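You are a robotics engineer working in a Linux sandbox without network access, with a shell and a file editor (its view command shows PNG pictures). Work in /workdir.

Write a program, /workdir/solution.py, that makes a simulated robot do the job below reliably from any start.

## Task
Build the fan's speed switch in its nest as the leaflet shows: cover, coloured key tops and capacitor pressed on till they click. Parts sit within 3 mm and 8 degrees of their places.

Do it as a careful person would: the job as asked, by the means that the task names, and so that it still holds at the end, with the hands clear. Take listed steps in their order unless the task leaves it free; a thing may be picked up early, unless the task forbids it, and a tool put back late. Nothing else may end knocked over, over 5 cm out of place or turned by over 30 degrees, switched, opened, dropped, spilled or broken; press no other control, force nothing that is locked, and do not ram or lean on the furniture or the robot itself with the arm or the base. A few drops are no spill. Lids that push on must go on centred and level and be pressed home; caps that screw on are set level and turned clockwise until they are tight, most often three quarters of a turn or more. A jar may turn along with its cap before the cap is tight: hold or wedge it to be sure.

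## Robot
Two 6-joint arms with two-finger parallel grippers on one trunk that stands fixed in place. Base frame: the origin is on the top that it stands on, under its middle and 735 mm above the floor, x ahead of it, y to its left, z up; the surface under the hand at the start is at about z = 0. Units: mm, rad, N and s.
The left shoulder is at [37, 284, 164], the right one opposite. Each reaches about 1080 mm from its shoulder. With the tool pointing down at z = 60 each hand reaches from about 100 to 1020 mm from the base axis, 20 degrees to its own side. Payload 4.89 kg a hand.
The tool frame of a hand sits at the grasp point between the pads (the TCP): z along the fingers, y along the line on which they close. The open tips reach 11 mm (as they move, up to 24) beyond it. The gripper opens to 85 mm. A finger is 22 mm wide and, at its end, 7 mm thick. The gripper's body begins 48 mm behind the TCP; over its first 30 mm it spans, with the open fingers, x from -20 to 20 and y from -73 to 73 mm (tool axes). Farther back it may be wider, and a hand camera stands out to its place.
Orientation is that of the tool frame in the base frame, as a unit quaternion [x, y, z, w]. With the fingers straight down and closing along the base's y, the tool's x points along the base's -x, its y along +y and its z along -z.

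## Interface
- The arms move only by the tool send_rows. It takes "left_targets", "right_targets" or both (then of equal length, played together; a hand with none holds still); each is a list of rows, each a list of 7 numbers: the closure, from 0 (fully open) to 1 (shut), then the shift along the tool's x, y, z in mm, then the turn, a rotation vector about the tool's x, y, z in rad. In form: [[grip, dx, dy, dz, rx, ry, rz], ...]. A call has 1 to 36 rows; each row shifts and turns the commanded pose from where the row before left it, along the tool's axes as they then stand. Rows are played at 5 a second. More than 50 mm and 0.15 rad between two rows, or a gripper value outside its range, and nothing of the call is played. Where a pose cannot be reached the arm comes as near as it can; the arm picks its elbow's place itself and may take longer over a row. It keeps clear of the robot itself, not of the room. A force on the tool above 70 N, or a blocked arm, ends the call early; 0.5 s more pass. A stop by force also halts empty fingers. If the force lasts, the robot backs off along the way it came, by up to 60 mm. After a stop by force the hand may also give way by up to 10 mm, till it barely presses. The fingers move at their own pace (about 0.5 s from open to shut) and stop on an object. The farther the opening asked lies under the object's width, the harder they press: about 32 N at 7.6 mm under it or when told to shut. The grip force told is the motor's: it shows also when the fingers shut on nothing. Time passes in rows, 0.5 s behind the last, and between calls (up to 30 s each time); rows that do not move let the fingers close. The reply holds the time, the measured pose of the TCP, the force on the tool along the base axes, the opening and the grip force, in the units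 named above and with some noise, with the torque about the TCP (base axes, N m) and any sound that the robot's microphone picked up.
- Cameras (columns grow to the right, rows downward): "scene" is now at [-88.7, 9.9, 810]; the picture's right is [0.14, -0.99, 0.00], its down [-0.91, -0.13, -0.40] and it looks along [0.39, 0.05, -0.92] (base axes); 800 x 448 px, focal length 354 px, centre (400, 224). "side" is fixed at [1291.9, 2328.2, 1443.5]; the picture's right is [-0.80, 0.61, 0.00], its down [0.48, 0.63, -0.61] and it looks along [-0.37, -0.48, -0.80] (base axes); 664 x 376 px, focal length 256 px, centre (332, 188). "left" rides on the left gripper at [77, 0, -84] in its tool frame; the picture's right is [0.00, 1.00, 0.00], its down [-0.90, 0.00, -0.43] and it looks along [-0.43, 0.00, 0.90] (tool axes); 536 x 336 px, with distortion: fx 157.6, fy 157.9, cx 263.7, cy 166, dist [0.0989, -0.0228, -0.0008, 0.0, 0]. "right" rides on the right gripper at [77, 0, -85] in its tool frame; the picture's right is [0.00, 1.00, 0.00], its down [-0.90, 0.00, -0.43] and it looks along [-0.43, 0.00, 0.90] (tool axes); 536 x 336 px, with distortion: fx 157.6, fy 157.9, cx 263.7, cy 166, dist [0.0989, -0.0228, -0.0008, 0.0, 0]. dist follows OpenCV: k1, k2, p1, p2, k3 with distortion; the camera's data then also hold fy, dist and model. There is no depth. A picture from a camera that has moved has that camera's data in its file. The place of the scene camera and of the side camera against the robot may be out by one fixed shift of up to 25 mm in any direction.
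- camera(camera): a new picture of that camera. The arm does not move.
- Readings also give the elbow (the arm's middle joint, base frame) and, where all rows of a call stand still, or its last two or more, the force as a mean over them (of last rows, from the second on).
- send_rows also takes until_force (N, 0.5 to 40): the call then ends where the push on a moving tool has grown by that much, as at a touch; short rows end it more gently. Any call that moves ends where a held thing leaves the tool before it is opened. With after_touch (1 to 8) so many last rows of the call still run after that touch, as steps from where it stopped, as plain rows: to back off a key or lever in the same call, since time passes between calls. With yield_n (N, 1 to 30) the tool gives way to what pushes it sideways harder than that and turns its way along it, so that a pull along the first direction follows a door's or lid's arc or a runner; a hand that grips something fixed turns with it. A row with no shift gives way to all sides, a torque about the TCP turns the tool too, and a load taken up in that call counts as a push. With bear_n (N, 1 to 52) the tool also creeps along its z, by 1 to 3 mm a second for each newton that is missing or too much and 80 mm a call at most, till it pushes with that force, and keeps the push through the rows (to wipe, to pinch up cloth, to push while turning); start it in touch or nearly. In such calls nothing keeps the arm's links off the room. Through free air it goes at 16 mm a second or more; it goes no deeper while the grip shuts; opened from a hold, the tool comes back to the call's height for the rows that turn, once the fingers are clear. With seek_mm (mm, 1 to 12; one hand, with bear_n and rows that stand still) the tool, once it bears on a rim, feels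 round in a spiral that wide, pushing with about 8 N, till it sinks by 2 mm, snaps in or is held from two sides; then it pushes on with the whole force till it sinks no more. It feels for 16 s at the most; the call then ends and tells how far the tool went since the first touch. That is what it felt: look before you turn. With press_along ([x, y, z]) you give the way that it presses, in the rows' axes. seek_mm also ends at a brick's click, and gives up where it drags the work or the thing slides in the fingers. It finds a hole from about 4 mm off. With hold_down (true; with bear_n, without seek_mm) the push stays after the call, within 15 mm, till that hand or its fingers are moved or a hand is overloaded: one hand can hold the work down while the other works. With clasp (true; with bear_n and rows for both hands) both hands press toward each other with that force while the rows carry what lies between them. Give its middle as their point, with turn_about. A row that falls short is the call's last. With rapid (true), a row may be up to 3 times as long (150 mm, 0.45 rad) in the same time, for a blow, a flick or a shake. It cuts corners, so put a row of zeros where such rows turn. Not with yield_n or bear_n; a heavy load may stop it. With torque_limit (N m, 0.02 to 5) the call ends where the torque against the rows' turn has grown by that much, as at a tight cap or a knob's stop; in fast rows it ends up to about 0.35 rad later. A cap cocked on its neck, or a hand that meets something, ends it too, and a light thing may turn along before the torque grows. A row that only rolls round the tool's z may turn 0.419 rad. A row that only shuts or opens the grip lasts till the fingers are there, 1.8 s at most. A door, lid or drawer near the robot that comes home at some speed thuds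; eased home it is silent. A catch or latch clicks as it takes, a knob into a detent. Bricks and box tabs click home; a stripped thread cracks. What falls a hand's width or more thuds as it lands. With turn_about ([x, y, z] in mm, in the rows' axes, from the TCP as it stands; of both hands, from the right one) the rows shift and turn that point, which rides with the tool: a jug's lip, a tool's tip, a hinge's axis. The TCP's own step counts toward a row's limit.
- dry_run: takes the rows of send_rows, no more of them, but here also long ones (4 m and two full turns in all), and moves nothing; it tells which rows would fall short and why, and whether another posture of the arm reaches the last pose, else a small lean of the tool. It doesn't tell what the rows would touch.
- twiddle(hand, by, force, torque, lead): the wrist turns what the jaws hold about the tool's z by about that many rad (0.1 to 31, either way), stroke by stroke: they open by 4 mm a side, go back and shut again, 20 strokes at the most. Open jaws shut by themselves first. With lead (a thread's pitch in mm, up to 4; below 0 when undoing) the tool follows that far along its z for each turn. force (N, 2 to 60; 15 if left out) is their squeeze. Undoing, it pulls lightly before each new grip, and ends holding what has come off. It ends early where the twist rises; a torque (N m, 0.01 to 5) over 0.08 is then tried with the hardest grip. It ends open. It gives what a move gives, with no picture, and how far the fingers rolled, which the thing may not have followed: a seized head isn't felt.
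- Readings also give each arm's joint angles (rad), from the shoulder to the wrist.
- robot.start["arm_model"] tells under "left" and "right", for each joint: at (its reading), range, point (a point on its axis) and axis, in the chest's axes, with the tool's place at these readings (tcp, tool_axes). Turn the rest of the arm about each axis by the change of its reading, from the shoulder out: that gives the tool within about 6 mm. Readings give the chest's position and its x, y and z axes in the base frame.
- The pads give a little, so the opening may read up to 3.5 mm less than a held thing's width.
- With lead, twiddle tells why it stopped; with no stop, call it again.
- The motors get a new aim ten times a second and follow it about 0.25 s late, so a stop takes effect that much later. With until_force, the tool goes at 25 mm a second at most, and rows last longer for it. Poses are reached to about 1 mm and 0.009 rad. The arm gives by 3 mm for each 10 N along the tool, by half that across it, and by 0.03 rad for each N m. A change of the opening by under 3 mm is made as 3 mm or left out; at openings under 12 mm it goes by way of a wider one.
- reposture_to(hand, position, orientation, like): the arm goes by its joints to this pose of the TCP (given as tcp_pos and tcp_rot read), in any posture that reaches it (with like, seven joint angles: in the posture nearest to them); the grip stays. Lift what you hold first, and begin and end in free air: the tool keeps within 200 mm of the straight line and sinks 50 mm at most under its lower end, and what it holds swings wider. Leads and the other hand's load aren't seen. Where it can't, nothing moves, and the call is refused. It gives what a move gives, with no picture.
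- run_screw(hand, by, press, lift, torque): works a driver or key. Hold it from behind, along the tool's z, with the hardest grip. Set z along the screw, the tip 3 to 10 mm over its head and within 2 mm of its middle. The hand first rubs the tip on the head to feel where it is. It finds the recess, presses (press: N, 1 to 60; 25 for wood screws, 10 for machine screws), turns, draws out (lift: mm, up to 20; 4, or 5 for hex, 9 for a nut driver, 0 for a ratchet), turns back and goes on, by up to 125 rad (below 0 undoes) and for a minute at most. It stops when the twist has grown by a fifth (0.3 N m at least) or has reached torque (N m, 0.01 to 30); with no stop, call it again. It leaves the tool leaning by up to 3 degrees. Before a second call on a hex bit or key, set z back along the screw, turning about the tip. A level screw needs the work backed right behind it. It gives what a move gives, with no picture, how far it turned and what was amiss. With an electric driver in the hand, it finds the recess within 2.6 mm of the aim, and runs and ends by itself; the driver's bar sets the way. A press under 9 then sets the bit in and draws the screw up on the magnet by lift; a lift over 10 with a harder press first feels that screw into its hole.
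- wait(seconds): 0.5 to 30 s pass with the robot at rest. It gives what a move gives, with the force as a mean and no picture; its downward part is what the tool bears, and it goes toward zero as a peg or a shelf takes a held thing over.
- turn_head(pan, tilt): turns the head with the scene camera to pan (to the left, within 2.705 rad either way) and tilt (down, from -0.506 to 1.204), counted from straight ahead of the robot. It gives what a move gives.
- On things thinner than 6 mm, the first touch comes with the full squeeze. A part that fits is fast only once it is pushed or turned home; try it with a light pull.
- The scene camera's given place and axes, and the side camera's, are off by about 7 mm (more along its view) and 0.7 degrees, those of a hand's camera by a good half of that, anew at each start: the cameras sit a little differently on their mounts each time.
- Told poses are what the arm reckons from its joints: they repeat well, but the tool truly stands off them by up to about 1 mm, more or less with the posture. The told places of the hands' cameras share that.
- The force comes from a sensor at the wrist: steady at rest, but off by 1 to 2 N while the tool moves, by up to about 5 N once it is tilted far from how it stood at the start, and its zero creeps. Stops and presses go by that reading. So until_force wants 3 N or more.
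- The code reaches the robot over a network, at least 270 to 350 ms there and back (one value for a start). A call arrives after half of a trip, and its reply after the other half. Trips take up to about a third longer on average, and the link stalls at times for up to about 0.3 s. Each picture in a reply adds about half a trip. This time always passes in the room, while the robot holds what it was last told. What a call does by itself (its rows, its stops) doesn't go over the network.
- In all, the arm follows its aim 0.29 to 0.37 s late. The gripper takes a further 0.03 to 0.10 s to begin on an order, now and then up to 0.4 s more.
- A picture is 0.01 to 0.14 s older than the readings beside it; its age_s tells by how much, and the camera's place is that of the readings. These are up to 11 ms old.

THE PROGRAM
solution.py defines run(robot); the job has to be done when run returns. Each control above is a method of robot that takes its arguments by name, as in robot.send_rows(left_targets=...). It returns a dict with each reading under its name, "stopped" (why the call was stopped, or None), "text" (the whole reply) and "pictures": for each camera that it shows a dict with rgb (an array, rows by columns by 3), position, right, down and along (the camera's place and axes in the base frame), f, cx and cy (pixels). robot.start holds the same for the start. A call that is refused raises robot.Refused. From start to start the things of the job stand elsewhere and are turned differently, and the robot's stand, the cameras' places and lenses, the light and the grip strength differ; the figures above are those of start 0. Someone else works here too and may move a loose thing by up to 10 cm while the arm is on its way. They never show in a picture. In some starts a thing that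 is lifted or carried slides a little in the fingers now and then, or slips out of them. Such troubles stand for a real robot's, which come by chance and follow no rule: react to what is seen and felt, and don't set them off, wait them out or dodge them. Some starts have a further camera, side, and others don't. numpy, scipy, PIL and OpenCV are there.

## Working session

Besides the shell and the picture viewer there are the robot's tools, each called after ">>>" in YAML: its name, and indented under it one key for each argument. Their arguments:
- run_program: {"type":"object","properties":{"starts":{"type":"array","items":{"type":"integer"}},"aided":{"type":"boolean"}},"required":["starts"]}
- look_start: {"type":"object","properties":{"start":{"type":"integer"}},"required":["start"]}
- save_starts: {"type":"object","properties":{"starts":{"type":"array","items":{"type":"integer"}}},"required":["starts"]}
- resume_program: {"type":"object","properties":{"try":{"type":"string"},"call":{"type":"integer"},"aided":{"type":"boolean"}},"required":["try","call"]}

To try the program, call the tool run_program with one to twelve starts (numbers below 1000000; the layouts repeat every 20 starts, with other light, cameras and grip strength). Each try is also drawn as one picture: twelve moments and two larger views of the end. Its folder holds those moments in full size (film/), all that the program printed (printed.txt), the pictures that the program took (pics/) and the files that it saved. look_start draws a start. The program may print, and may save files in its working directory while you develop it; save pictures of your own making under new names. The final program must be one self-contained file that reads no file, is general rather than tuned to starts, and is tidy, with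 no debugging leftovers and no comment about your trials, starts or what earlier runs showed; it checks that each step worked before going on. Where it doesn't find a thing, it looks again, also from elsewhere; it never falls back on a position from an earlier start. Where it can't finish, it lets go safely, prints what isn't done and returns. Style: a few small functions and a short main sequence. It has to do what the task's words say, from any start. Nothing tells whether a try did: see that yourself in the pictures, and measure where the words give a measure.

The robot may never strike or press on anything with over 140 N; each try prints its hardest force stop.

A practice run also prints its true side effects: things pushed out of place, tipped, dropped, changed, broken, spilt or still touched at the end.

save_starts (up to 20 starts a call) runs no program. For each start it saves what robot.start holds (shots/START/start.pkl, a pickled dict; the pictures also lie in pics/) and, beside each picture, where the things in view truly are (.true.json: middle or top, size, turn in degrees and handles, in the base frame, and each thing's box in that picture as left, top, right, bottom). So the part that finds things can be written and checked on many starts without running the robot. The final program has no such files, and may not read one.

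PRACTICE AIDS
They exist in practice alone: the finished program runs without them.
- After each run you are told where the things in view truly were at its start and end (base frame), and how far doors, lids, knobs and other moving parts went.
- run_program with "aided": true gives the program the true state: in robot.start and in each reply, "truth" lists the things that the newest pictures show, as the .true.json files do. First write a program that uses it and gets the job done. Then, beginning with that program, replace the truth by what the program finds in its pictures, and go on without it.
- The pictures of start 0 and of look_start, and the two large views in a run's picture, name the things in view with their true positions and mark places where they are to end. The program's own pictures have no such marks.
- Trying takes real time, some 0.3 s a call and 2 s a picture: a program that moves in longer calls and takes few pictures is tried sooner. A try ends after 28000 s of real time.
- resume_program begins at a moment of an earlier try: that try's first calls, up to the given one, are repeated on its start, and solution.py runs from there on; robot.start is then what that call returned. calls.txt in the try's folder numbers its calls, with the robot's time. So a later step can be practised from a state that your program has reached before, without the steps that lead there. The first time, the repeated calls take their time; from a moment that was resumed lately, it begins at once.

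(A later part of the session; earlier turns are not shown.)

```bash
cd /workdir; cat solution.py | sed -n 420,800p
```

```text
    return site.origin[2] + (BOARD_TOP if abs(x) < 160 and abs(y) < 420 else 0.0)


# ---------------------------------------------------------------- finding the parts

def paint(view, layers, corner, size, fine=4):
    """Draws convex pieces, each with its shade, as the view would show them in a window."""
    canvas = np.zeros((size[1] * fine, size[0] * fine), np.float32)
    for points, shade in layers:
        outline = ((view.pixel(points) - corner + 0.5) * fine - 0.5) * 16
        cv2.fillConvexPoly(canvas, cv2.convexHull(outline.round().astype(np.int32)), shade, shift=4)
    return cv2.resize(canvas, tuple(size), interpolation=cv2.INTER_AREA)


def cut(image, corner, size):
    """A window of an image, with zeros beyond its border."""
    return cv2.warpAffine(image, np.float32([[1, 0, -corner[0]], [0, 1, -corner[1]]]), tuple(size), flags=cv2.INTER_NEAREST)


class Stains:
    """Where a picture's colours differ from the wood around them, apart from what is already explained."""

    def __init__(self, view, known):
        self.view = view
        self.size = view.log.shape[1::-1]
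        red, green, blue = cv2.split(cv2.GaussianBlur(view.log, (0, 0), 0.6))
        self.near, self.wide = (np.dstack([relief(red - green, window), relief(blue - green, window)])
                                for window in (61, 161))
        self.light = 2 * relief((green - 4.4) / 2, 61)
        self.pixels = np.stack(np.meshgrid(*map(np.arange, self.size)), -1)
        self.open = view.unhidden(self.pixels).astype(np.float32)
        self.explain(known)

    def explain(self, pieces):
        covered = paint(self.view, [(piece, 1) for piece in pieces], (0, 0), self.size, 1)
        self.open *= 1 - cv2.dilate(covered, np.ones((3, 3)))

    def of(self, tint, black=False):
        """1 where the picture has the tint and 0 on bare wood."""
        change = self.wide if tint == CYAN else self.near
        unit = np.float32(np.divide(tint, np.dot(tint, tint)))
        along, across = change @ unit, abs(change[..., 0] * unit[1] - change[..., 1] * unit[0])
        stain = along - np.clip(across - 0.4 * abs(along) - 0.15, 0, np.maximum(along, 0))
        if black:
            dark = (-self.light - 0.45) / 0.6
            stain = np.minimum(np.where(dark > 0.3, np.maximum(stain, dark), stain), 0.8)
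        return np.clip(stain, -1.2, 1.2) * self.open


def relief(image, window):
    """How far an image of values near zero stands above its median in a window."""
    levels = np.clip(image * 100 + 128.5, 0, 255).astype(np.uint8)
    return image - (cv2.medianBlur(levels, window) - np.float32(128)) / 100


def sketch(view, thing):
    """A thing as a view would show it among the stains, and the corner and size of its window."""
    facing = (view.origin - thing.centre) @ thing.axes[:, 2] > 0
    drawing = [(piece, 1) for piece in thing.pieces()]
    marks = [(thing.placed(mark), shade) for mark, shade in thing.kind.marks]
    drawing = drawing + marks if facing else marks + drawing
    outline = view.pixel(np.vstack([points for points, _ in drawing]))
    corner = np.floor(outline.min(0)).astype(int) - 4
    size = np.ceil(outline.max(0)).astype(int) + 5 - corner
    return cv2.GaussianBlur(paint(view, drawing, corner, size), (0, 0), 0.8), corner, size


def match(layers, thing, reach):
    """The shift that lays a thing best on the stains, and the score there."""
    grid = plane_grid(thing.centre, 0, (2 * reach, 2 * reach), reach / 10)
    overlap, area = np.zeros((2, *grid.shape[:2]))
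    for stains, image in layers:
        shape, corner, size = sketch(stains.view, thing)
        shifts = stains.view.pixel(grid) - stains.view.pixel(thing.centre)
        margin = int(abs(shifts).max()) + 3
        for total, source, pattern in ((overlap, image, shape), (area, stains.open + 0.1, shape ** 2)):
            sums = cv2.matchTemplate(cut(source, corner - margin, size + 2 * margin), pattern, cv2.TM_CCORR)
            total += cv2.remap(sums, (shifts + margin).astype(np.float32), None, cv2.INTER_CUBIC)
    scores = overlap / np.sqrt(abs(area) + 1)
    return (peak(scores) - 10) * reach / 10, scores.max()


def likeness(layers, thing):
    """How well a thing accounts for the stains in and around its outline: 1 at best."""
    sums = []
    for stains, image in layers:
        shape, corner, size = sketch(stains.view, thing)
        around = cv2.dilate(np.float32(abs(shape) > 0.3), cv2.getStructuringElement(cv2.MORPH_ELLIPSE, (9, 9)))
        seen, shape = cut(image, corner, size) * around, shape * (0.3 + 0.7 * cut(stains.open, corner, size))
        sums.append([np.sum(seen * shape), np.linalg.norm(seen) * np.linalg.norm(shape), np.sum(shape ** 2),
                     np.sum(cut(stains.light, corner, size) * shape ** 2)])
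    overlap, most, area, light = np.sum(sums, 0) + 1e-6
    darkest, lightest = thing.kind.shade
    doubt = max(0, 0.35 - overlap / area) * 3 + max(0, darkest - light / area, light / area - lightest) * 0.4
    return overlap / most - doubt - (0 if thing.rest == thing.kind.rests[0] else 0.025)


def fit(layers, kind, rest, xy, site):
    """The best pose near xy for a kind of part in one of its rests."""
    radius = np.linalg.norm(np.vstack(kind.pieces), axis=1).max()
    period = kind.period if rest.tilt == 0 or kind.pieces is STRIP and rest == LYING else 360
    step = np.degrees(7 / radius)
    yaws = np.linspace(0, period, int(period / step) + 1, endpoint=False)
    for reach in (8 + 0.4 * radius, max(5, 0.42 * radius), 2, 1):
        results = [match(layers, Thing(kind, rest, yaw, xy, ground_at(site, xy)), reach) for yaw in yaws]
        scores = np.array([score for _, score in results])
        xy, yaw = xy + results[scores.argmax()][0], np.interp(peak(scores)[0], range(len(yaws)), yaws)
        step /= 3
        yaws = yaw + step * np.arange(-2, 3) if period else yaws
    thing = Thing(kind, rest, yaw, xy, ground_at(site, xy))
    score, holder = likeness(layers, thing), HOLDERS.get(kind.name)
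    x, y, _ = site.local(thing.centre)
    if holder and rest == STANDING and np.hypot(5 * (x - holder[0]), y - holder[1]) < 20:
        place = site.world([holder[0], y if abs(y - holder[1]) > 3 else holder[1], 0])
        thing, score = Thing(kind, rest, site.yaw, place, thing.ground), score + 0.15
    thing.likeness = score
    return thing


def strongest_stain(all_stains, tint, wanted):
    """The most marked unexplained spot of a tint: its strength, its picture and its pixel."""
    spots = []
    for stains in all_stains:
        strength = cv2.GaussianBlur(stains.of(tint), (0, 0), 1.8) * wanted[stains] * stains.open
        spots.append((strength.max(), stains, np.unravel_index(strength.argmax(), strength.shape)))
    return max(spots, key=lambda spot: spot[0])


def find_things(views, site, known, kinds, centre, radius):
    """The loose parts of the given kinds that the views show within a radius."""
    known = [site.world(piece) for piece in known + [LABEL, LEAFLET_FOOT]] + ARM_BASES
    all_stains = [Stains(view, known) for view in views]
    floor = {stains: stains.view.floor(stains.pixels, 18.0) for stains in all_stains}
    wanted = {stains: (np.linalg.norm(xy - centre[:2], axis=-1) < radius) & (abs(xy[..., 1]) < 500) & (xy[..., 0] > 70)
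              & (site.local(np.dstack([xy, xy[..., 0]]))[..., 0] < 168) for stains, xy in floor.items()}
    things = []
    for tint in sorted({kind.tint for kind in kinds}, key=lambda tint: -np.hypot(*tint)):
        for _ in range(12 + 2 * sum(kind.tint == tint for kind in kinds)):
            if tint != GREY and any(thing.kind.tint == tint for thing in things):
                break
            strength, stains, spot = strongest_stain(all_stains, tint, wanted)
            if strength < (0.28 if tint in (GREY, BRASS) else 0.45):
                break
            labels = cv2.connectedComponents((stains.of(tint) > 0.4 * strength).astype(np.uint8))[1]
            blob = (labels == labels[spot]) & (labels > 0) | (np.hypot(*np.moveaxis(stains.pixels - spot[::-1], -1, 0)) < 3)
            xy = np.median(floor[stains][blob], axis=0)
            showing = [other for other in all_stains if other.view.shows(np.array([*xy, 18.0]))] or [stains]
            fits = []
            for kind in {kind.name: kind for kind in kinds if kind.tint == tint}.values():
                layers = [(other, other.of(tint, kind is CAPACITOR)) for other in showing]
                fits += [fit(layers, kind, rest, xy, site) for rest in kind.rests]
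            thing = max(fits, key=lambda thing: thing.likeness)
            if thing.likeness > 0.72 and all(clearance([thing.centre], map(solid, other.pieces())) > 3 for other in things):
                things.append(thing)
                for other in all_stains:
                    other.explain(thing.pieces())
            if stains.open[spot]:
                wanted[stains] &= ~blob
    return things


# ---------------------------------------------------------------- the bench

def solid(points):
    """The faces of the room that a convex piece takes up, down to the table."""
    return ConvexHull(np.vstack([points, points * [1, 1, 0] - 5 * UP])).equations


def hand_points(pose, opening):
    """Points on the hand's outside."""
    finger = [[x, opening / 2 + y * (7 + min(6, -1.2 * z)), z]
              for x in np.linspace(-11, 11, 7) for y in (0, 0.33, 0.67, 1) for z in (0, -2.5, -5, -9, -14, -20, -27, -35)]
    knuckle = [[x, opening / 2 + y, z] for x in (-18, -6, 6, 18) for y in (5, 15, 25, 35) for z in (-45, -58)]
    body = [[x, y, -70] for x in (-21, 0, 21) for y in np.linspace(0, 73, 8)]
    half = np.array(finger + knuckle + body)
    camera = block(np.linspace(50, 100, 5), np.linspace(-26, 26, 5), (-95, -130))
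    return pose.tip + np.vstack([half, half * [1, -1, 1], drum(90, (-105, -135, -170, -210)), camera]) @ tool_axes(pose).T


def distances(points, faces):
    return (points @ faces[:, :3].T + faces[:, 3]).max(1)


def clearance(points, solids):
    return min(distances(points, faces).min() for faces in solids)


def count_near(places, place, radius):
    return sum(np.linalg.norm(other[:2] - place[:2]) < radius for other in places)


class Bench:
    """The two arms, the housing and what is known of the loose parts."""

    def __init__(self, robot):
        self.arms = [Arm(robot, "left"), Arm(robot, "right")]
        self.active = None
        self.site = None
        self.built = list(HOUSING)      # the switch so far, in the housing's frame
        self.wanted = list(KINDS)
        self.things = []
        self.barred = []                # poses that the hand has failed to get to
        self.misses = []                # places where the jaws have not found what the pictures showed
        self.inspected = []             # places that have had a close look

    def pieces(self, but=None):
        fixed = [self.site.world(piece) for piece in self.built + FIXTURES]
        return fixed + [piece for thing in self.things if thing is not but for piece in thing.pieces()]

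    def room_for_hand(self, near, but=None):
        """A function that tells by how much the hand's points clear the things near a place."""
        pieces = [piece for piece in self.pieces(but) if np.linalg.norm(piece - near, axis=1).min() < 240]
        solids = [solid(piece) for piece in pieces + [self.site.world(LEAFLET)]]
        return lambda hand: clearance(hand, solids)

    def is_barred(self, pose):
        return any(np.linalg.norm(pose.tip - old.tip) < 5 and abs(wrap(pose.yaw - old.yaw)) < 10 for old in self.barred)

    def way(self, arm, pose, hang=0.0):
        """The poses that lead an arm, with a load that hangs so far below its tips, over everything to a pose."""
        top = max([50.0] + [piece[:, 2].max() for piece in (self.pieces() if self.site else [])])
        z = top + hang + 12 + 11 * np.sin(np.radians(max(abs(pose.pitch), abs(arm.pose.pitch))))
        return arm.ascent(arm.pose, z) + arm.ascent(pose, z)[::-1]

    def travel(self, arm, pose, opening):
        """Brings the empty hand to a pose, setting its jaws once they are clear of everything."""
        way = self.way(arm, pose)
        if opening != arm.opening and way[2].tip[2] > arm.pose.tip[2] + 5:
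            arm.move(*way[:3])
        arm.opening = opening
        return arm.move(*self.way(arm, pose))

    def use(self, arm):
        """Gets the other arm out of the way."""
        if self.active not in (arm, None):
            self.park(self.active)
        self.active = arm

    def park(self, arm):
        arm.move(*self.way(arm, Pose(np.array([400.0, 400.0 * arm.side, 250.0]), 0, 0)))

    def view_from(self, arm, pose):
        """A picture from a pose, drawn back from the leaflet if need be; none if the arm cannot get there."""
        self.use(arm)
        while self.site and clearance(hand_points(pose, 0), [solid(self.site.world(LEAFLET))]) < 24:
            pose = pose._replace(tip=pose.tip - 5 * heading(self.site.yaw))
        if not arm.can_reach(*self.way(arm, pose)):
            return []
        self.travel(arm, pose, 0)
        return [arm.look()]

    def update(self, views, centre, radius):
        """Replaces what is known of the parts within a radius by what the views show."""
        def inside(thing):
            return np.linalg.norm(thing.centre[:2] - centre[:2]) < radius
        found = [thing for thing in find_things(views, self.active.site, self.built, self.wanted, centre, radius + 25)
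                 if count_near(self.misses, thing.centre, 5) < 3]
        self.things = [thing for thing in self.things if not inside(thing)] + list(filter(inside, found))

    def survey(self, shift=0.0):
        views = []
        for arm in sorted(self.arms, key=lambda arm: arm is not self.active):
            for x, y, pitch in ((400, 110, 8), (215, 110, 15), (225, 300, 22), (290, 400, 15), (400, 330, 8)):
                views += self.view_from(arm, camera_at([x + shift, (y - 2 * shift) * arm.side, 235 + shift], 0, pitch))
        self.update(views, self.site.origin, 900)

    def arm_for(self, place):
        """The arm on a place's side; near the middle, the one that is at work."""
        return max(self.arms, key=lambda arm: arm.side * place[1] + 120 * (arm is self.active))

    def inspect(self, place):
        """Takes a close look at a place from two sides, and from others than the time before."""
        arm, again = self.arm_for(place), count_near(self.inspected, place, 20)
        self.inspected.append(place)
        distance, yaw = np.linalg.norm((place - arm.base)[:2]), azimuth(place - arm.base)
        pitch = np.interp(distance, (170, 290), (25, 0))
        views = []
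        for back, aside in ((5, 45), (45, -45)):
            spot = [max(distance - back, 150), aside * (-1) ** again, 175 + pitch + again % 3 * 8]
            views += self.view_from(arm, camera_at(arm.base + turn("z", yaw) @ spot, yaw, pitch))
        if views:
            self.update(views, place, 75)

    def locate(self, kind):
        """The plainly seen part of this kind that is nearest to the housing, as a close look has just shown it."""
        def cost(thing):
            return np.linalg.norm(thing.centre - self.site.origin) + 3000 * max(0.87 - thing.likeness, 0)

        for shift in (0, 25, 50, None):
            for _ in range(4):
                known = [thing for thing in self.things if thing.kind is kind]
                if not known:
                    break
                place = min(known, key=cost).centre
                self.inspect(place)
                near = [thing for thing in self.things if thing.kind is kind and np.linalg.norm(thing.centre - place) < 30]
                if near:
                    return min(near, key=lambda thing: np.linalg.norm(thing.centre - place))
            if shift is None:
                raise Failed(f"the {kind.name} is nowhere to be seen")
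            self.survey(shift)

    def free_spots(self, radius):
        """Places on the board near the housing with so much room round them, the best first."""
        solids = [solid(piece) for piece in self.pieces()]
        spots = self.site.world([[x, y, BOARD_TOP] for x in range(-115, 130, 15) for y in range(-300, 301, 20)])
        rooms = np.min([distances(spots, faces[abs(faces[:, 2]) < 0.5]) for faces in solids], 0)
        rooms = np.minimum(rooms, 165 - abs(self.site.local(spots)[:, 0]))
        costs = 5 * np.maximum(radius - rooms, 0) + 0.3 * np.linalg.norm(spots - self.site.origin, axis=1)
        costs += np.maximum(300 - np.min([np.linalg.norm(spots - arm.base, axis=1) for arm in self.arms], 0), 0)
        costs += 100 * (distances(spots, solid(self.site.world(LABEL))) < 25)
        return spots[np.argsort(costs)]


def camera_at(place, yaw, pitch):
    """The pose that brings the hand's camera to a place."""
    pose = Pose(np.array(place, float), yaw, pitch)
    return pose._replace(tip=pose.tip - tool_axes(pose) @ [77, 0, -85 - TIP])


def find_housing(bench, arm):
    """Finds the housing with an arm's camera, and from it how that camera sits on the hand."""
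    for x, y in ((300, 0), (260, 120), (340, -120), (400, 200 * arm.side)):
        views = bench.view_from(arm, camera_at([x, y, 300], 0, 8))
        score, site = spot_housing(views[0], np.array([x + 40, y])) if views else (0, None)
        if score < 0.7:
            continue
        socket = Pose(site.world(SOCKET_HOLES.mean(0)), site.yaw, 0)
        arm.move(*bench.way(arm, at_height(socket, 55)))
        if not arm.touch(at_height(socket, 10), stride=2.5):
            continue
        site.origin[2] = arm.tip[2] - socket.tip[2]
        for yaw, pitch, ahead, aside, z in ((0, 0, 40, 0, 190), (0, 0, 50, 70, 85), (0, 25, 30, -50, 55), (0, -25, 0, 0, 55),
                                            (-90, 0, 70, 30, 70), (-90, 0, -5, 0, 60), (45, 0, 50, 0, 130),
                                            (90, 0, 0, 0, 50), (90, 0, 82, 0, 62), (90, 0, 120, 0, 130)):
            tip = site.world([0, -82, z]) + turn("z", site.yaw + yaw) @ [ahead, aside, 0]
            views += bench.view_from(arm, Pose(tip, site.yaw + yaw, pitch))
        result = calibrate(views, site, arm.mount)
        if result:
            arm.mount, arm.site = result
            return arm.site
    raise Failed("the housing is nowhere to be seen")


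# ---------------------------------------------------------------- picking up and putting down

class Grasp(namedtuple("Grasp", "arm pose opening tilt")):
    """A way to hold a thing; `tilt` is the change of pitch that then stands it upright."""

    def offset(self, thing):
        """Where the thing's middle is in the shut jaws, in the tool's axes."""
        return (thing.centre - self.pose.tip) @ tool_axes(self.pose) * [1, 0, 1]


# Ever tighter ways to get round a thing: the cost, how much wider the jaws open and the room that they need.
LEEWAYS = ((0, 14, 6), (10, 8, 2.5), (20, 5, 1.2))


def span(thing, yaw):
    """The thing's width between jaws that close across a yaw."""
    return np.ptp(thing.outline() @ heading(yaw + 90))


def corner_at(point, yaw, pitch):
    """The pose whose pads have their lowest corner at a point."""
    pose = Pose(point, yaw, pitch)
    return pose._replace(tip=point + 11 * tool_axes(pose)[:, 0])


def fitting_grasps(thing):
    """The holds in which a part can go to its seat, each as its cost, pose and tilt."""
    kind = thing.kind
    if kind is CAPACITOR:
        yield from righting_grasps(thing)
    elif thing.flat:
        yield from nipping_grasps(thing)
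    elif thing.rest == STANDING:
        tip = np.array([*thing.centre[:2], thing.ground + kind.hold])
        for yaw in (thing.yaw + 90, thing.yaw - 90) if kind.period else range(-180, 180, 15):
            yield (yaw < thing.yaw if kind.period else abs(abs(yaw) - 90) / 10), Pose(tip, yaw, 0), 0
```

```bash
cd /workdir; cat solution.py | sed -n 800,1141p
```

```text
def righting_grasps(thing):
    """Aslant on a lying part, with its foot sticking out ahead of the pads."""
    up = thing.axes[:, 2]
    if abs(up[2]) < 0.5:
        for way in (1, -1) if thing.kind is SPRING else (1,):
            yaw = azimuth(way * up)
            foot = (np.vstack(thing.pieces()) @ heading(yaw)).min()
            tilt = min(thing.rest.tilt, 97)
            for pitch in (tilt - 30, tilt - 38):
                back = foot + 4 + 22 * np.cos(np.radians(pitch)) - thing.centre @ heading(yaw)
                corner = np.array([*thing.centre[:2], thing.ground + 1.5]) + back * heading(yaw)
                yield -pitch, corner_at(corner, yaw, pitch), -tilt


def nipping_grasps(thing):
    """By the edges of a flat strip, which only the pads' corners can hold, leaving its middle free."""
    for yaw in (thing.yaw + 90, thing.yaw - 90):
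        for back in (17, 25, 35):
            yield back, corner_at(thing.centre - back * heading(yaw), yaw, 22), 0


def shifting_grasps(thing):
    """Any hold that will do to carry a part elsewhere; a long part is only taken square."""
    middle = thing.centre[2] - thing.ground
    spots = [(1.5, 0), (1.5, -5), (1.5, 5), (middle - 4, 0), (middle - 2, -5), (middle - 4, 5)]
    if thing.long:
        spots = [(middle - 2, along) for along in (0, -15, 15, -30, 30, -42, 42)]
    elif middle > 10:
        spots.append((middle + 1.5, 0))
    for offset in (90, 270) if thing.long else range(0, 360, 15):
        yaw = thing.yaw + offset
        awkward = span(thing, yaw)
        if not thing.upright:
            awkward += 20 * abs(thing.axes[:, 2] @ heading(yaw + 90)) + abs(wrap(4 * offset)) / 12
        for pitch in range(30 if thing.flat else 0, 61, 15):
            slope = np.tan(np.radians(pitch))
            for lift, along in spots:
                rise = np.clip(middle + 3 * (lift > 1.5) - lift, 0, 8)
                back = (min(rise / max(slope, 1e-3), 22 * np.cos(np.radians(pitch))) - rise * slope) / 2 + along
                corner = np.array([*thing.centre[:2], thing.ground + max(lift, 1.5)]) + back * heading(yaw)
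                yield awkward + pitch / 5 + abs(along) + lift / 3, corner_at(corner, yaw, pitch), 0


def choose(bench, arm, thing, options, leeways=LEEWAYS):
    """The cheapest of the grasps that leaves the hand room and is in the arm's reach, if any."""
    room, board = bench.room_for_hand(thing.centre, thing), [solid(bench.site.world(BOARD))]
    outward, too_far = azimuth(thing.centre - arm.base), defaultdict(list)
    grasps = [(cost + extra + abs(wrap(pose.yaw - outward)) * pose.pitch / 600, margin,
               Grasp(arm, arm.facing(pose), span(thing, pose.yaw) + spare, tilt))
              for cost, pose, tilt in options if arm.may_reach(pose) and not bench.is_barred(pose)
              for extra, spare, margin in leeways]
    for _, margin, grasp in sorted(grasps, key=lambda entry: entry[0]):
        pose, yaws = grasp.pose, too_far[grasp.pose.pitch]
        if grasp.opening > 80 or yaws.count(pose.yaw) >= 3 or len(yaws) >= (12 if pose.pitch else 3):
            continue
        hand = hand_points(pose, grasp.opening)
        between = pose.tip + block((-10, 0, 10), np.linspace(-0.5, 0.5, 9) * grasp.opening, (-1, -8)) @ tool_axes(pose).T
        if clearance(hand + (margin - 0.8) * UP, board) > margin and room(hand) > margin and room(between) > 0:
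            bench.use(arm)
            if arm.can_reach(*bench.way(arm, pose), opening=grasp.opening):
                return grasp
            yaws.append(pose.yaw)
    return None


def reach_down(bench, grasp):
    """Brings the open jaws round a part; False if they meet something or fall short."""
    arm = grasp.arm
    over, *down = arm.ascent(grasp.pose, grasp.pose.tip[2] + 36)[::-1]
    if (bench.travel(arm, over, grasp.opening) and not arm.touch(*down, stride=6, force=6)
            and np.linalg.norm(arm.tip - grasp.pose.tip) < 3):
        return True
    bench.barred.append(grasp.pose)
    return False


def let_go(arm, spare):
    """Opens the jaws a little and draws them straight up."""
    arm.jaws(arm.gap + spare)
    arm.rise(24)


def take(bench, thing, grasp, widths):
    """Grips a part and tells how it is held; None, with the jaws clear again, if they find nothing of these widths."""
    arm = grasp.arm
    if reach_down(bench, grasp):
        for _ in range(2 if thing.flat else 0):
            arm.touch(at_height(grasp.pose, grasp.pose.tip[2] - 4))
        arm.jaws(0)
        if arm.holding and min(widths) - 2.5 < arm.gap < max(widths) + 2.5:
            bench.things.remove(thing)
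            return grasp._replace(pose=grasp.pose._replace(tip=arm.tip))
        bench.misses.append(thing.centre)
    arm.jaws(max(grasp.opening, arm.gap + 5))
    arm.rise(32)
    return None


def centre_across(bench, thing, grasp):
    """Squeezes a round part a quarter turn from the grasp, which settles where it stands along the pads."""
    arm, room = grasp.arm, bench.room_for_hand(thing.centre, thing)
    for yaw in sorted((grasp.pose.yaw - 90, grasp.pose.yaw + 90), key=lambda yaw: abs(yaw - arm.pose.yaw)):
        cross = grasp._replace(pose=grasp.pose._replace(yaw=yaw))
        roomy = room(hand_points(cross.pose, cross.opening)) > 2.5
        if roomy and arm.can_reach(*bench.way(arm, cross.pose), opening=cross.opening):
            if reach_down(bench, cross):
                arm.jaws(0)
                across = heading(yaw + 90)
                thing.centre += across * ((arm.tip - thing.centre) @ across)
                arm.jaws(cross.opening)
            return


def carry(bench, arm, pose, hang):
    """Brings the held part to a pose; False, after a look for it, if it has dropped out."""
    start = arm.tip
    for _ in range(3):
        if arm.move(*bench.way(arm, pose, hang)) and arm.holding:
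            return True
        arm.jaws(0)
        if not arm.holding:
            for place in (arm.tip, start):
                bench.inspect(place * [1, 1, 0])
            return False
    raise Failed(f"the {arm.name} arm is blocked")


def placings(bench, thing, grasp):
    """The poses at which the held part can be put down on the board, each with the part as it would then rest."""
    arm, pitch = grasp.arm, grasp.pose.pitch + grasp.tilt
    held = (thing.outline() - grasp.pose.tip) @ tool_axes(grasp.pose)
    middle = grasp.offset(thing)
    spots = bench.free_spots(np.linalg.norm(held - middle, axis=1).max() + 45)
    for spot in islice((spot for spot in spots if bench.arm_for(spot) is arm), 0, 60, 2):
        room = bench.room_for_hand(spot)
        for yaw in azimuth(spot - arm.base) + np.array([0, 30, -30, 60, -60, 90, -90, 120, -120, 150, -150]):
            axes = tool_axes(Pose(spot, yaw, pitch))
            pose = Pose(spot - (axes @ middle) * [1, 1, 0] - (held @ axes[2]).min() * UP, yaw, pitch)
            if arm.may_reach(pose) and room(hand_points(pose, grasp.opening)) > 5:
                rest = STANDING if grasp.tilt or thing.upright else thing.rest
                yield pose, Thing(thing.kind, rest, thing.yaw + yaw - grasp.pose.yaw, spot, spot[2])


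def set_aside(bench, thing, grasp):
    """Puts the held part down on the board, stood up if the grasp allows, and if it can where it is easy to take."""
    arm = grasp.arm
    for choosy in (True, False):
        for pose, placed in placings(bench, thing, grasp):
            onward = fitting_grasps(placed) if placed.upright or placed.flat else [
                option for option in righting_grasps(placed) if abs(option[1].yaw) < 80]
            hang = pose.tip[2] - placed.ground
            suits = not choosy or choose(bench, arm, placed, onward, LEEWAYS[:1])
            if suits and arm.can_reach(*bench.way(arm, pose, hang)):
                if not carry(bench, arm, at_height(pose, pose.tip[2] + 12), hang):
                    return
                arm.touch(at_height(pose, pose.tip[2] - 2), stride=1.5)
                let_go(arm, 10)
                bench.things.append(placed)
                return
    raise Failed(f"there is no room to put the {thing.kind.name} down")


def hand_over(bench, thing, grasp):
    """Holds a nipped strip out aslant, for the other hand to take by its faces; the strip and how it is then held."""
    giver, taker = sorted(bench.arms, key=lambda arm: arm is not grasp.arm)
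    accept = Pose(bench.site.world([105, 0, 100]), 0, 0, 45 * taker.side)
    offer = Pose(accept.tip, 0, grasp.pose.pitch, 45 * giver.side)
    offer = offer._replace(tip=accept.tip - tool_axes(offer) @ grasp.offset(thing))
    giver.rise(24)
    if not carry(bench, giver, offer, 20):
        return thing, None
    approach = [drawn_back(accept, by) for by in (120, 40, 0)]
    taker.opening = 18
    if taker.can_reach(*approach) and taker.move(*approach[:2]) and not taker.touch(accept, stride=6, force=6):
        taker.jaws(0)
    bench.active, leaver = (taker, giver) if taker.holding and taker.gap < 4 else (giver, taker)
    leaver.jaws(leaver.gap + 12)
    leaver.move(drawn_back(leaver.pose, 120), stride=20)
    bench.park(leaver)
    if leaver is taker:
        set_aside(bench, thing, grasp)
        return thing, None
    upright = Thing(thing.kind, STANDING, 90, thing.centre, thing.ground)
    return upright, Grasp(taker, Pose(upright.centre, 0, 0), 16, 0)


def make_handy(bench, awkward):
    """Stands a part up, or moves it to where it can be stood up or taken, or else clears away a neighbour."""
    def distance(thing):
        return np.linalg.norm(thing.centre - awkward.centre)

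    for thing in sorted((thing for thing in bench.things if distance(thing) < 75), key=distance):
        arm = bench.arm_for(thing.centre)
        righting = [] if thing.kind is CAPACITOR or thing.long else righting_grasps(thing)
        grasp = choose(bench, arm, thing, righting) or choose(bench, arm, thing, shifting_grasps(thing))
        if grasp:
            grasp = take(bench, thing, grasp, (0, span(thing, grasp.pose.yaw) + 1))
            return grasp and set_aside(bench, thing, grasp)


# ---------------------------------------------------------------- fitting the parts

# Where a part's middle ends in the housing's frame; how far above that it first meets an edge, and below what
# height it has passed them all; how far to search in x, y and yaw at the first edge and at lower ones; the push
# that it may need to click; and whether the way in is tight.
Seat = namedtuple("Seat", "kind centre rise clear reaches push tight", defaults=[((2.8, 2.8, 0), (1.9, 1.9, 0)), 0, False])
STEPS = ([Seat(strip, (x, 0, 24), 29, 7, ((1, 5.5, 0), (1.9, 1, 0))) for strip, x in ((CONTACT, -14.3), (LATCH, 14.3))]
         + [Seat(SPRING, (0, y, 29), 13, 9) for y in PEGS]
         + [Seat(PLUNGER, (0, y, 48), 10, 7) for y in PEGS]
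         + [Seat(COVER, (0, 0, 35.25), 24, 8.5, ((2.8, 0, 1.4), (1, 3.7, 0)), 40)]
         + [Seat(key, (0, y, 64.5), 7, 3.5, push=16) for key, y in zip(KEYS, PEGS)]
         + [Seat(CAPACITOR, (0, -82, 40), 8, 3.5, ((1, 3.7, 0), (1, 1, 0)), 40, True)])


def hops(edge, reach, lever):
    """The poses to try round an edge, the likeliest first: a long part that is caught by one end has to go the other way."""
    grid = 0.45 * np.array([[2 * x + yaw % 2, 2 * y, yaw]
                            for x in range(-3, 4) for y in range(-6, 7) for yaw in range(-3, 4) if x or y or yaw])
    sizes = np.linalg.norm(grid / np.maximum(reach, 0.01), axis=1)
    order = np.argsort(sizes + (abs(lever) > 35) * (grid[:, 1] * lever > 0))
    return [Pose(edge.tip + [x, y, 0], edge.yaw + yaw, edge.pitch) for x, y, yaw in grid[order][sizes[order] <= 1]]


def blocked(arm, edge, depth, idle):
    """Hops over to a place at an edge's height and tries to go deeper; where along y it is caught, or None if it is not."""
    arm.move(at_height(arm.pose, edge.tip[2] + 2.7), at_height(edge, edge.tip[2] + 2.7))
    arm.play(at_height(edge, edge.tip[2] - depth), stride=4.5, dwell=2)
    push, twist = arm.force[2] - idle[0][2], arm.torque[0] - idle[1][0]
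    return None if arm.clicked or push < 1.5 or arm.tip[2] < edge.tip[2] - 1.5 else 1000 * twist / push


def feel_in(arm, seat, goal):
    """Lowers the held part to its goal, hopping round each edge that it meets; False if it finds no way."""
    idle, aim, depth = (arm.force, arm.torque), goal, 6 if seat.tight else 1.3
    for edges_passed in range(6):
        arm.touch(at_height(aim, goal.tip[2] - 1))
        height = arm.tip[2] - goal.tip[2]
        if height < seat.clear or seat.tight and edges_passed or arm.clicked or not arm.holding:
            return arm.holding
        aim = edge = at_height(aim, arm.tip[2])
        lever = blocked(arm, edge, depth, idle)
        if lever is not None:
            places = hops(edge, seat.reaches[int(height < seat.rise - 3)], lever)
            aim = next((place for place in places if blocked(arm, place, depth, idle) is None), None)
            if aim is None:
                return False
    return False


def press(arm, idle, push):
    """Pushes down, a little more at a time, till something clicks or the push is reached."""
    for _ in range(int(push / 3) + 5):
        if arm.clicked or arm.force[2] - idle > push:
            break
        arm.play(at_height(arm.pose, arm.pose.tip[2] - 1.5))
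    arm.play(at_height(arm.pose, arm.tip[2] - 0.5))


def put_in(bench, seat, thing, grasp):
    """Carries the held part to its seat and fits it there; False if it is still in the hand or lost."""
    arm, kind, site = grasp.arm, seat.kind, grasp.arm.site
    if kind is COVER:       # its stripe has to end on the far side
        quarter = np.sign(wrap(grasp.pose.yaw - thing.yaw))
    else:
        quarter = 1 if grasp.tilt or arm.pose.yaw >= 0 else -1
    goal = Pose(site.world(seat.centre), site.yaw + 90 * quarter, grasp.pose.pitch + grasp.tilt)
    hang = -((thing.outline() - grasp.pose.tip) @ tool_axes(grasp.pose) @ tool_axes(goal)[2]).min()
    goal = goal._replace(tip=goal.tip - tool_axes(goal) @ grasp.offset(thing))
    if not carry(bench, arm, at_height(goal, goal.tip[2] + seat.rise + 12), hang):
        return False
    arm.move(at_height(goal, goal.tip[2] + seat.rise + 3), stride=4, until_force=4)
    arm.clicked, idle = False, arm.force[2]
    if not feel_in(arm, seat, goal):
        return False
    if seat.push:
        press(arm, idle, seat.push / 2 + 2)
    let_go(arm, 6)
    return not seat.push or arm.clicked or press_home(bench, arm, seat)


def press_home(bench, arm, seat):
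    """Presses a part that sits loosely in its seat with the fingertips; whether it is then home."""
    top = np.vstack(seat.kind.pieces)[:, 2].max()
    pose = Pose(arm.site.world(seat.centre) + (top + 10) * UP, arm.site.yaw + 90, 0)
    arm.rise(20)
    bench.travel(arm, pose, 22 if seat.kind is COVER else 0)
    idle = arm.force[2]
    arm.touch(at_height(pose, pose.tip[2] - 12))
    press(arm, idle, seat.push)
    proud = arm.tip[2] - pose.tip[2] + 10
    arm.rise(20)
    if not arm.clicked and 1 < proud < seat.rise:
        raise Failed(f"the {seat.kind.name} sticks short of its seat")
    return arm.clicked or abs(proud) <= 1


def install(bench, seat):
    """Fetches a part for a seat, by way of a free place if it lies awkwardly, and fits it."""
    kind = seat.kind
    for _ in range(14):
        thing = bench.locate(kind)
        grasp = choose(bench, bench.active, thing, fitting_grasps(thing))
        if not grasp:
            make_handy(bench, thing)
            continue
        if not kind.period:
            centre_across(bench, thing, grasp)
        grasp = take(bench, thing, grasp, [span(thing, grasp.pose.yaw) if thing.flat else kind.width])
        if grasp and thing.flat:
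            thing, grasp = hand_over(bench, thing, grasp)
        if grasp and put_in(bench, seat, thing, grasp):
            bench.built += [piece + seat.centre for piece in kind.pieces]
            bench.wanted.remove(kind)
            return
        if grasp and grasp.arm.holding:
            set_aside(bench, thing, grasp._replace(tilt=0))
    raise Failed(f"the {kind.name} could not be brought into its seat")


def run(robot):
    bench = Bench(robot)
    steps = list(STEPS)
    try:
        for arm in bench.arms:
            arm.move(at_height(arm.pose, max(arm.pose.tip[2], 310)))
            bench.park(arm)
        for arm in bench.arms[::-1]:
            bench.site = find_housing(bench, arm)
        bench.survey()
        while steps:
            install(bench, steps[0])
            steps.pop(0)
    except (Failed, robot.Refused) as trouble:
        print(f"Stopped: {trouble}. Not fitted:", ", ".join(seat.kind.name for seat in steps))
    for arm in bench.arms:
        if arm.holding:
            arm.touch(at_height(arm.pose, 0), stride=4)
            let_go(arm, 10)
        bench.park(arm)
```

View /workdir/runs/034_start413/film.png

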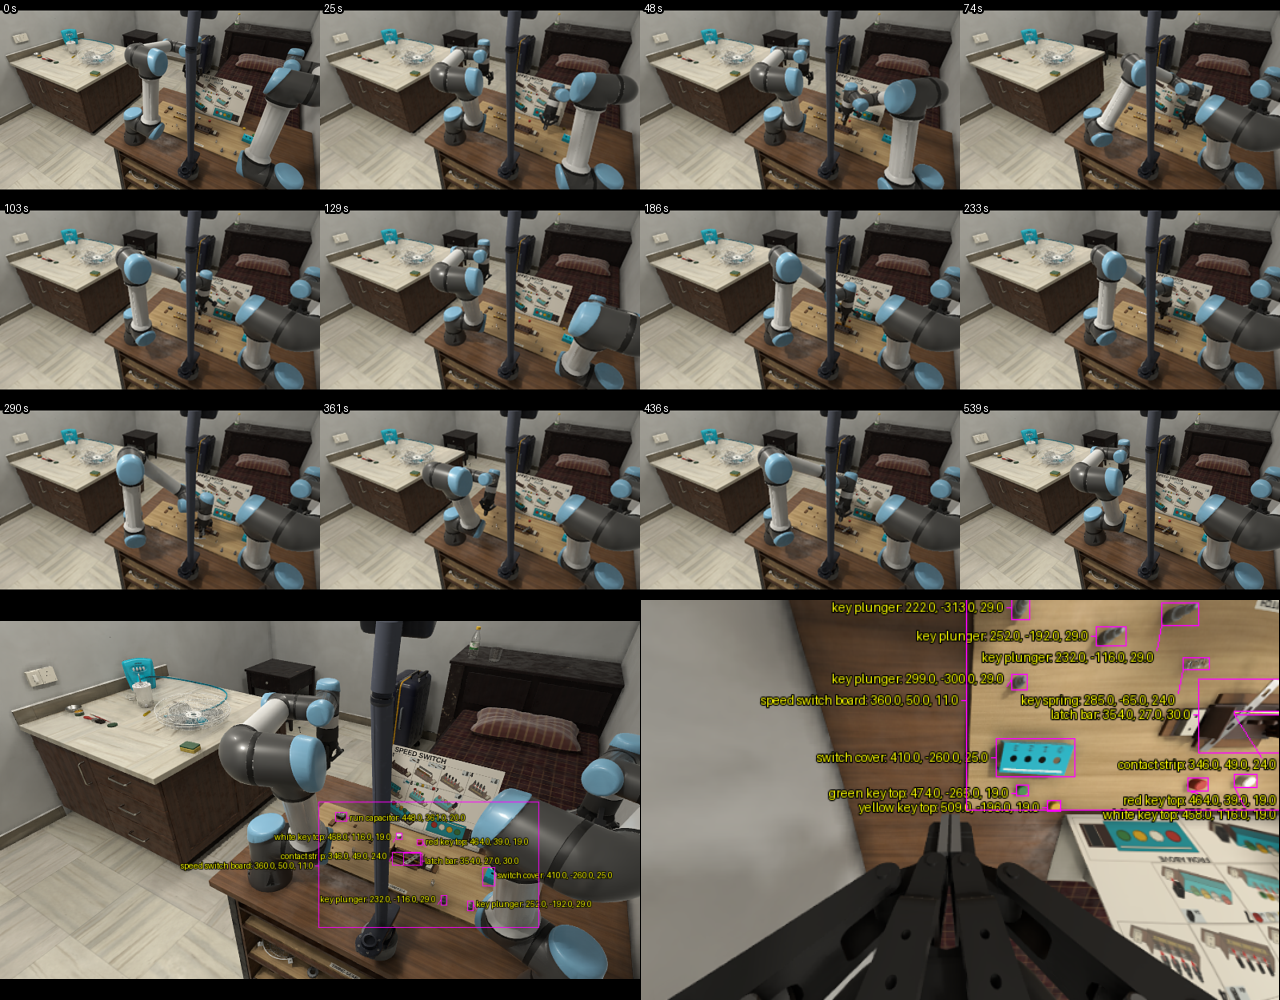

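```bash
cd /workdir; sed -n 1,3p runs/034_start413/calls.txt | cut -c1-300; echo ...; sed -n 120,260p runs/034_start413/calls.txt | cut -c1-200; ls runs/034_start413/pics | tr '\n' ' '
```

```text
1 1.3 s send_rows
2 3.5 s send_rows
3 4.9 s send_rows
...
120 193.4 s send_rows
121 194.9 s send_rows
122 196.5 s send_rows
123 199.8 s send_rows
124 201.7 s send_rows
125 203.3 s send_rows
126 203.6 s dry_run
127 204.8 s send_rows
128 208.8 s send_rows
129 209.1 s camera
130 209.6 s dry_run
131 211.2 s send_rows
132 211.5 s camera
133 214.5 s dry_run
134 218.7 s send_rows
135 221.2 s send_rows
136 222.6 s send_rows
137 224.5 s send_rows
138 225.7 s send_rows
139 226.0 s dry_run
140 230.4 s send_rows
141 230.7 s camera
142 231.2 s dry_run
143 232.8 s send_rows
144 233.2 s camera
145 237.1 s dry_run
146 238.8 s send_rows
147 239.1 s camera
148 239.6 s dry_run
149 241.2 s send_rows
150 241.5 s camera
151 244.4 s dry_run
152 245.8 s send_rows
153 246.2 s camera
154 246.6 s dry_run
155 248.2 s send_rows
156 248.6 s camera
157 250.9 s dry_run
158 254.3 s send_rows
159 256.8 s send_rows
160 258.3 s send_rows
161 260.0 s send_rows
162 261.4 s send_rows
163 263.0 s send_rows
164 267.0 s send_rows
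165 267.3 s dry_run
166 270.7 s send_rows
167 273.2 s send_rows
168 274.6 s send_rows
169 276.8 s send_rows
170 279.6 s send_rows
171 279.9 s dry_run
172 280.2 s dry_run
173 284.0 s send_rows
174 285.1 s send_rows
175 285.6 s dry_run
176 287.6 s send_rows
177 287.9 s camera
178 288.4 s dry_run
179 290.1 s send_rows
180 290.4 s camera
181 292.2 s dry_run
182 294.8 s send_rows
183 295.1 s camera
184 295.6 s dry_run
185 297.2 s send_rows
186 297.5 s camera
187 300.1 s dry_run
188 301.8 s send_rows
189 302.1 s camera
190 302.6 s dry_run
191 304.2 s send_rows
192 304.6 s camera
193 307.2 s dry_run
194 309.4 s send_rows
195 311.9 s send_rows
196 313.5 s send_rows
197 315.0 s send_rows
198 316.4 s send_rows
199 318.0 s send_rows
200 321.4 s send_rows
201 321.8 s dry_run
202 325.2 s send_rows
203 327.7 s send_rows
204 329.1 s send_rows
205 331.3 s send_rows
206 334.1 s send_rows
207 334.4 s dry_run
208 334.8 s dry_run
209 337.1 s send_rows
210 338.4 s send_rows
211 338.7 s dry_run
212 340.7 s send_rows
213 341.0 s camera
214 341.5 s dry_run
215 343.1 s send_rows
216 343.4 s camera
217 345.1 s dry_run
218 347.2 s send_rows
219 347.5 s camera
220 348.0 s dry_run
221 349.6 s send_rows
222 349.9 s camera
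223 353.6 s dry_run
224 355.8 s send_rows
225 356.1 s camera
226 356.6 s dry_run
227 358.6 s send_rows
228 358.9 s camera
229 359.4 s dry_run
230 361.4 s send_rows
231 361.7 s camera
232 362.2 s dry_run
233 364.0 s send_rows
234 364.3 s camera
235 364.8 s dry_run
236 366.6 s send_rows
237 366.9 s camera
238 369.1 s send_rows
239 369.4 s dry_run
240 372.2 s send_rows
241 372.6 s camera
242 373.0 s dry_run
243 375.0 s send_rows
244 375.4 s camera
245 375.8 s dry_run
246 377.8 s send_rows
247 378.2 s camera
248 378.7 s dry_run
249 380.5 s send_rows
250 380.8 s camera
251 381.3 s dry_run
252 383.1 s send_rows
253 383.4 s camera
254 413.9 s dry_run
255 416.3 s send_rows
256 416.7 s camera
257 417.1 s dry_run
258 419.1 s send_rows
259 419.5 s camera
260 419.9 s dry_run
000_left.json 000_left.png 000_right.json 000_right.png 000_scene.json 000_scene.png 000_side.json 000_side.png 008_right.json 008_right.png 015_right.json 015_right.png 018_right.json 018_right.png 022_right.json 022_right.png 025_right.json 025_right.png 029_right.json 029_right.png 032_right.json 032_right.png 036_right.json 036_right.png 039_right.json 039_right.png 043_right.json 043_right.png 046_right.json 046_right.png 051_left.json 051_left.png 058_left.json 058_left.png 061_left.json 061_left.png 065_left.json 065_left.png 068_left.json 068_left.png 072_left.json 072_left.png 075_left.json 075_left.png 079_left.json 079_left.png 082_left.json 082_left.png 086_left.json 086_left.png 089_left.json 089_left.png 093_left.json 093_left.png 097_left.json 097_left.png 100_left.json 100_left.png 103_left.json 103_left.png 107_left.json 107_left.png 112_right.json 112_right.png 115_right.json 115_right.png 118_right.json 118_right.png 122_right.json 122_right.png 125_right.json 125_right.png 130_left.json 130_left.png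 133_left.json 133_left.png 153_left.json 153_left.png 156_left.json 156_left.png 166_left.json 166_left.png 170_left.json 170_left.png 173_left.json 173_left.png 176_left.json 176_left.png 180_left.json 180_left.png 183_left.json 183_left.png 206_left.json 206_left.png 210_left.json 210_left.png 213_left.json 213_left.png 216_left.json 216_left.png 219_left.json 219_left.png 222_left.json 222_left.png 245_left.json 245_left.png 249_left.json 249_left.png 252_left.json 252_left.png 255_left.json 255_left.png 258_left.json 258_left.png 261_left.json 261_left.png 265_left.json 265_left.png 268_left.json 268_left.png 271_left.json 271_left.png 275_right.json 275_right.png 278_right.json 278_right.png 281_right.json 281_right.png 285_right.json 285_right.png 288_right.json 288_right.png 292_right.json 292_right.png 295_right.json 295_right.png 298_right.json 298_right.png 301_right.json 301_right.png 304_right.json 304_right.png 308_left.json 308_left.png 312_left.json 312_left.png 315_left.json 315_left.png 318_left.json 318_left.png 321_left.json 321_left.png 325_left.json 325_left.png 328_left.json 328_left.png 331_left.json 331_left.png 334_left.json 334_left.png 337_left.json 337_left.png 341_right.json 341_right.png 344_right.json 344_right.png 348_right.json 348_right.png 351_right.json 351_right.png 354_right.json 354_right.png 
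```

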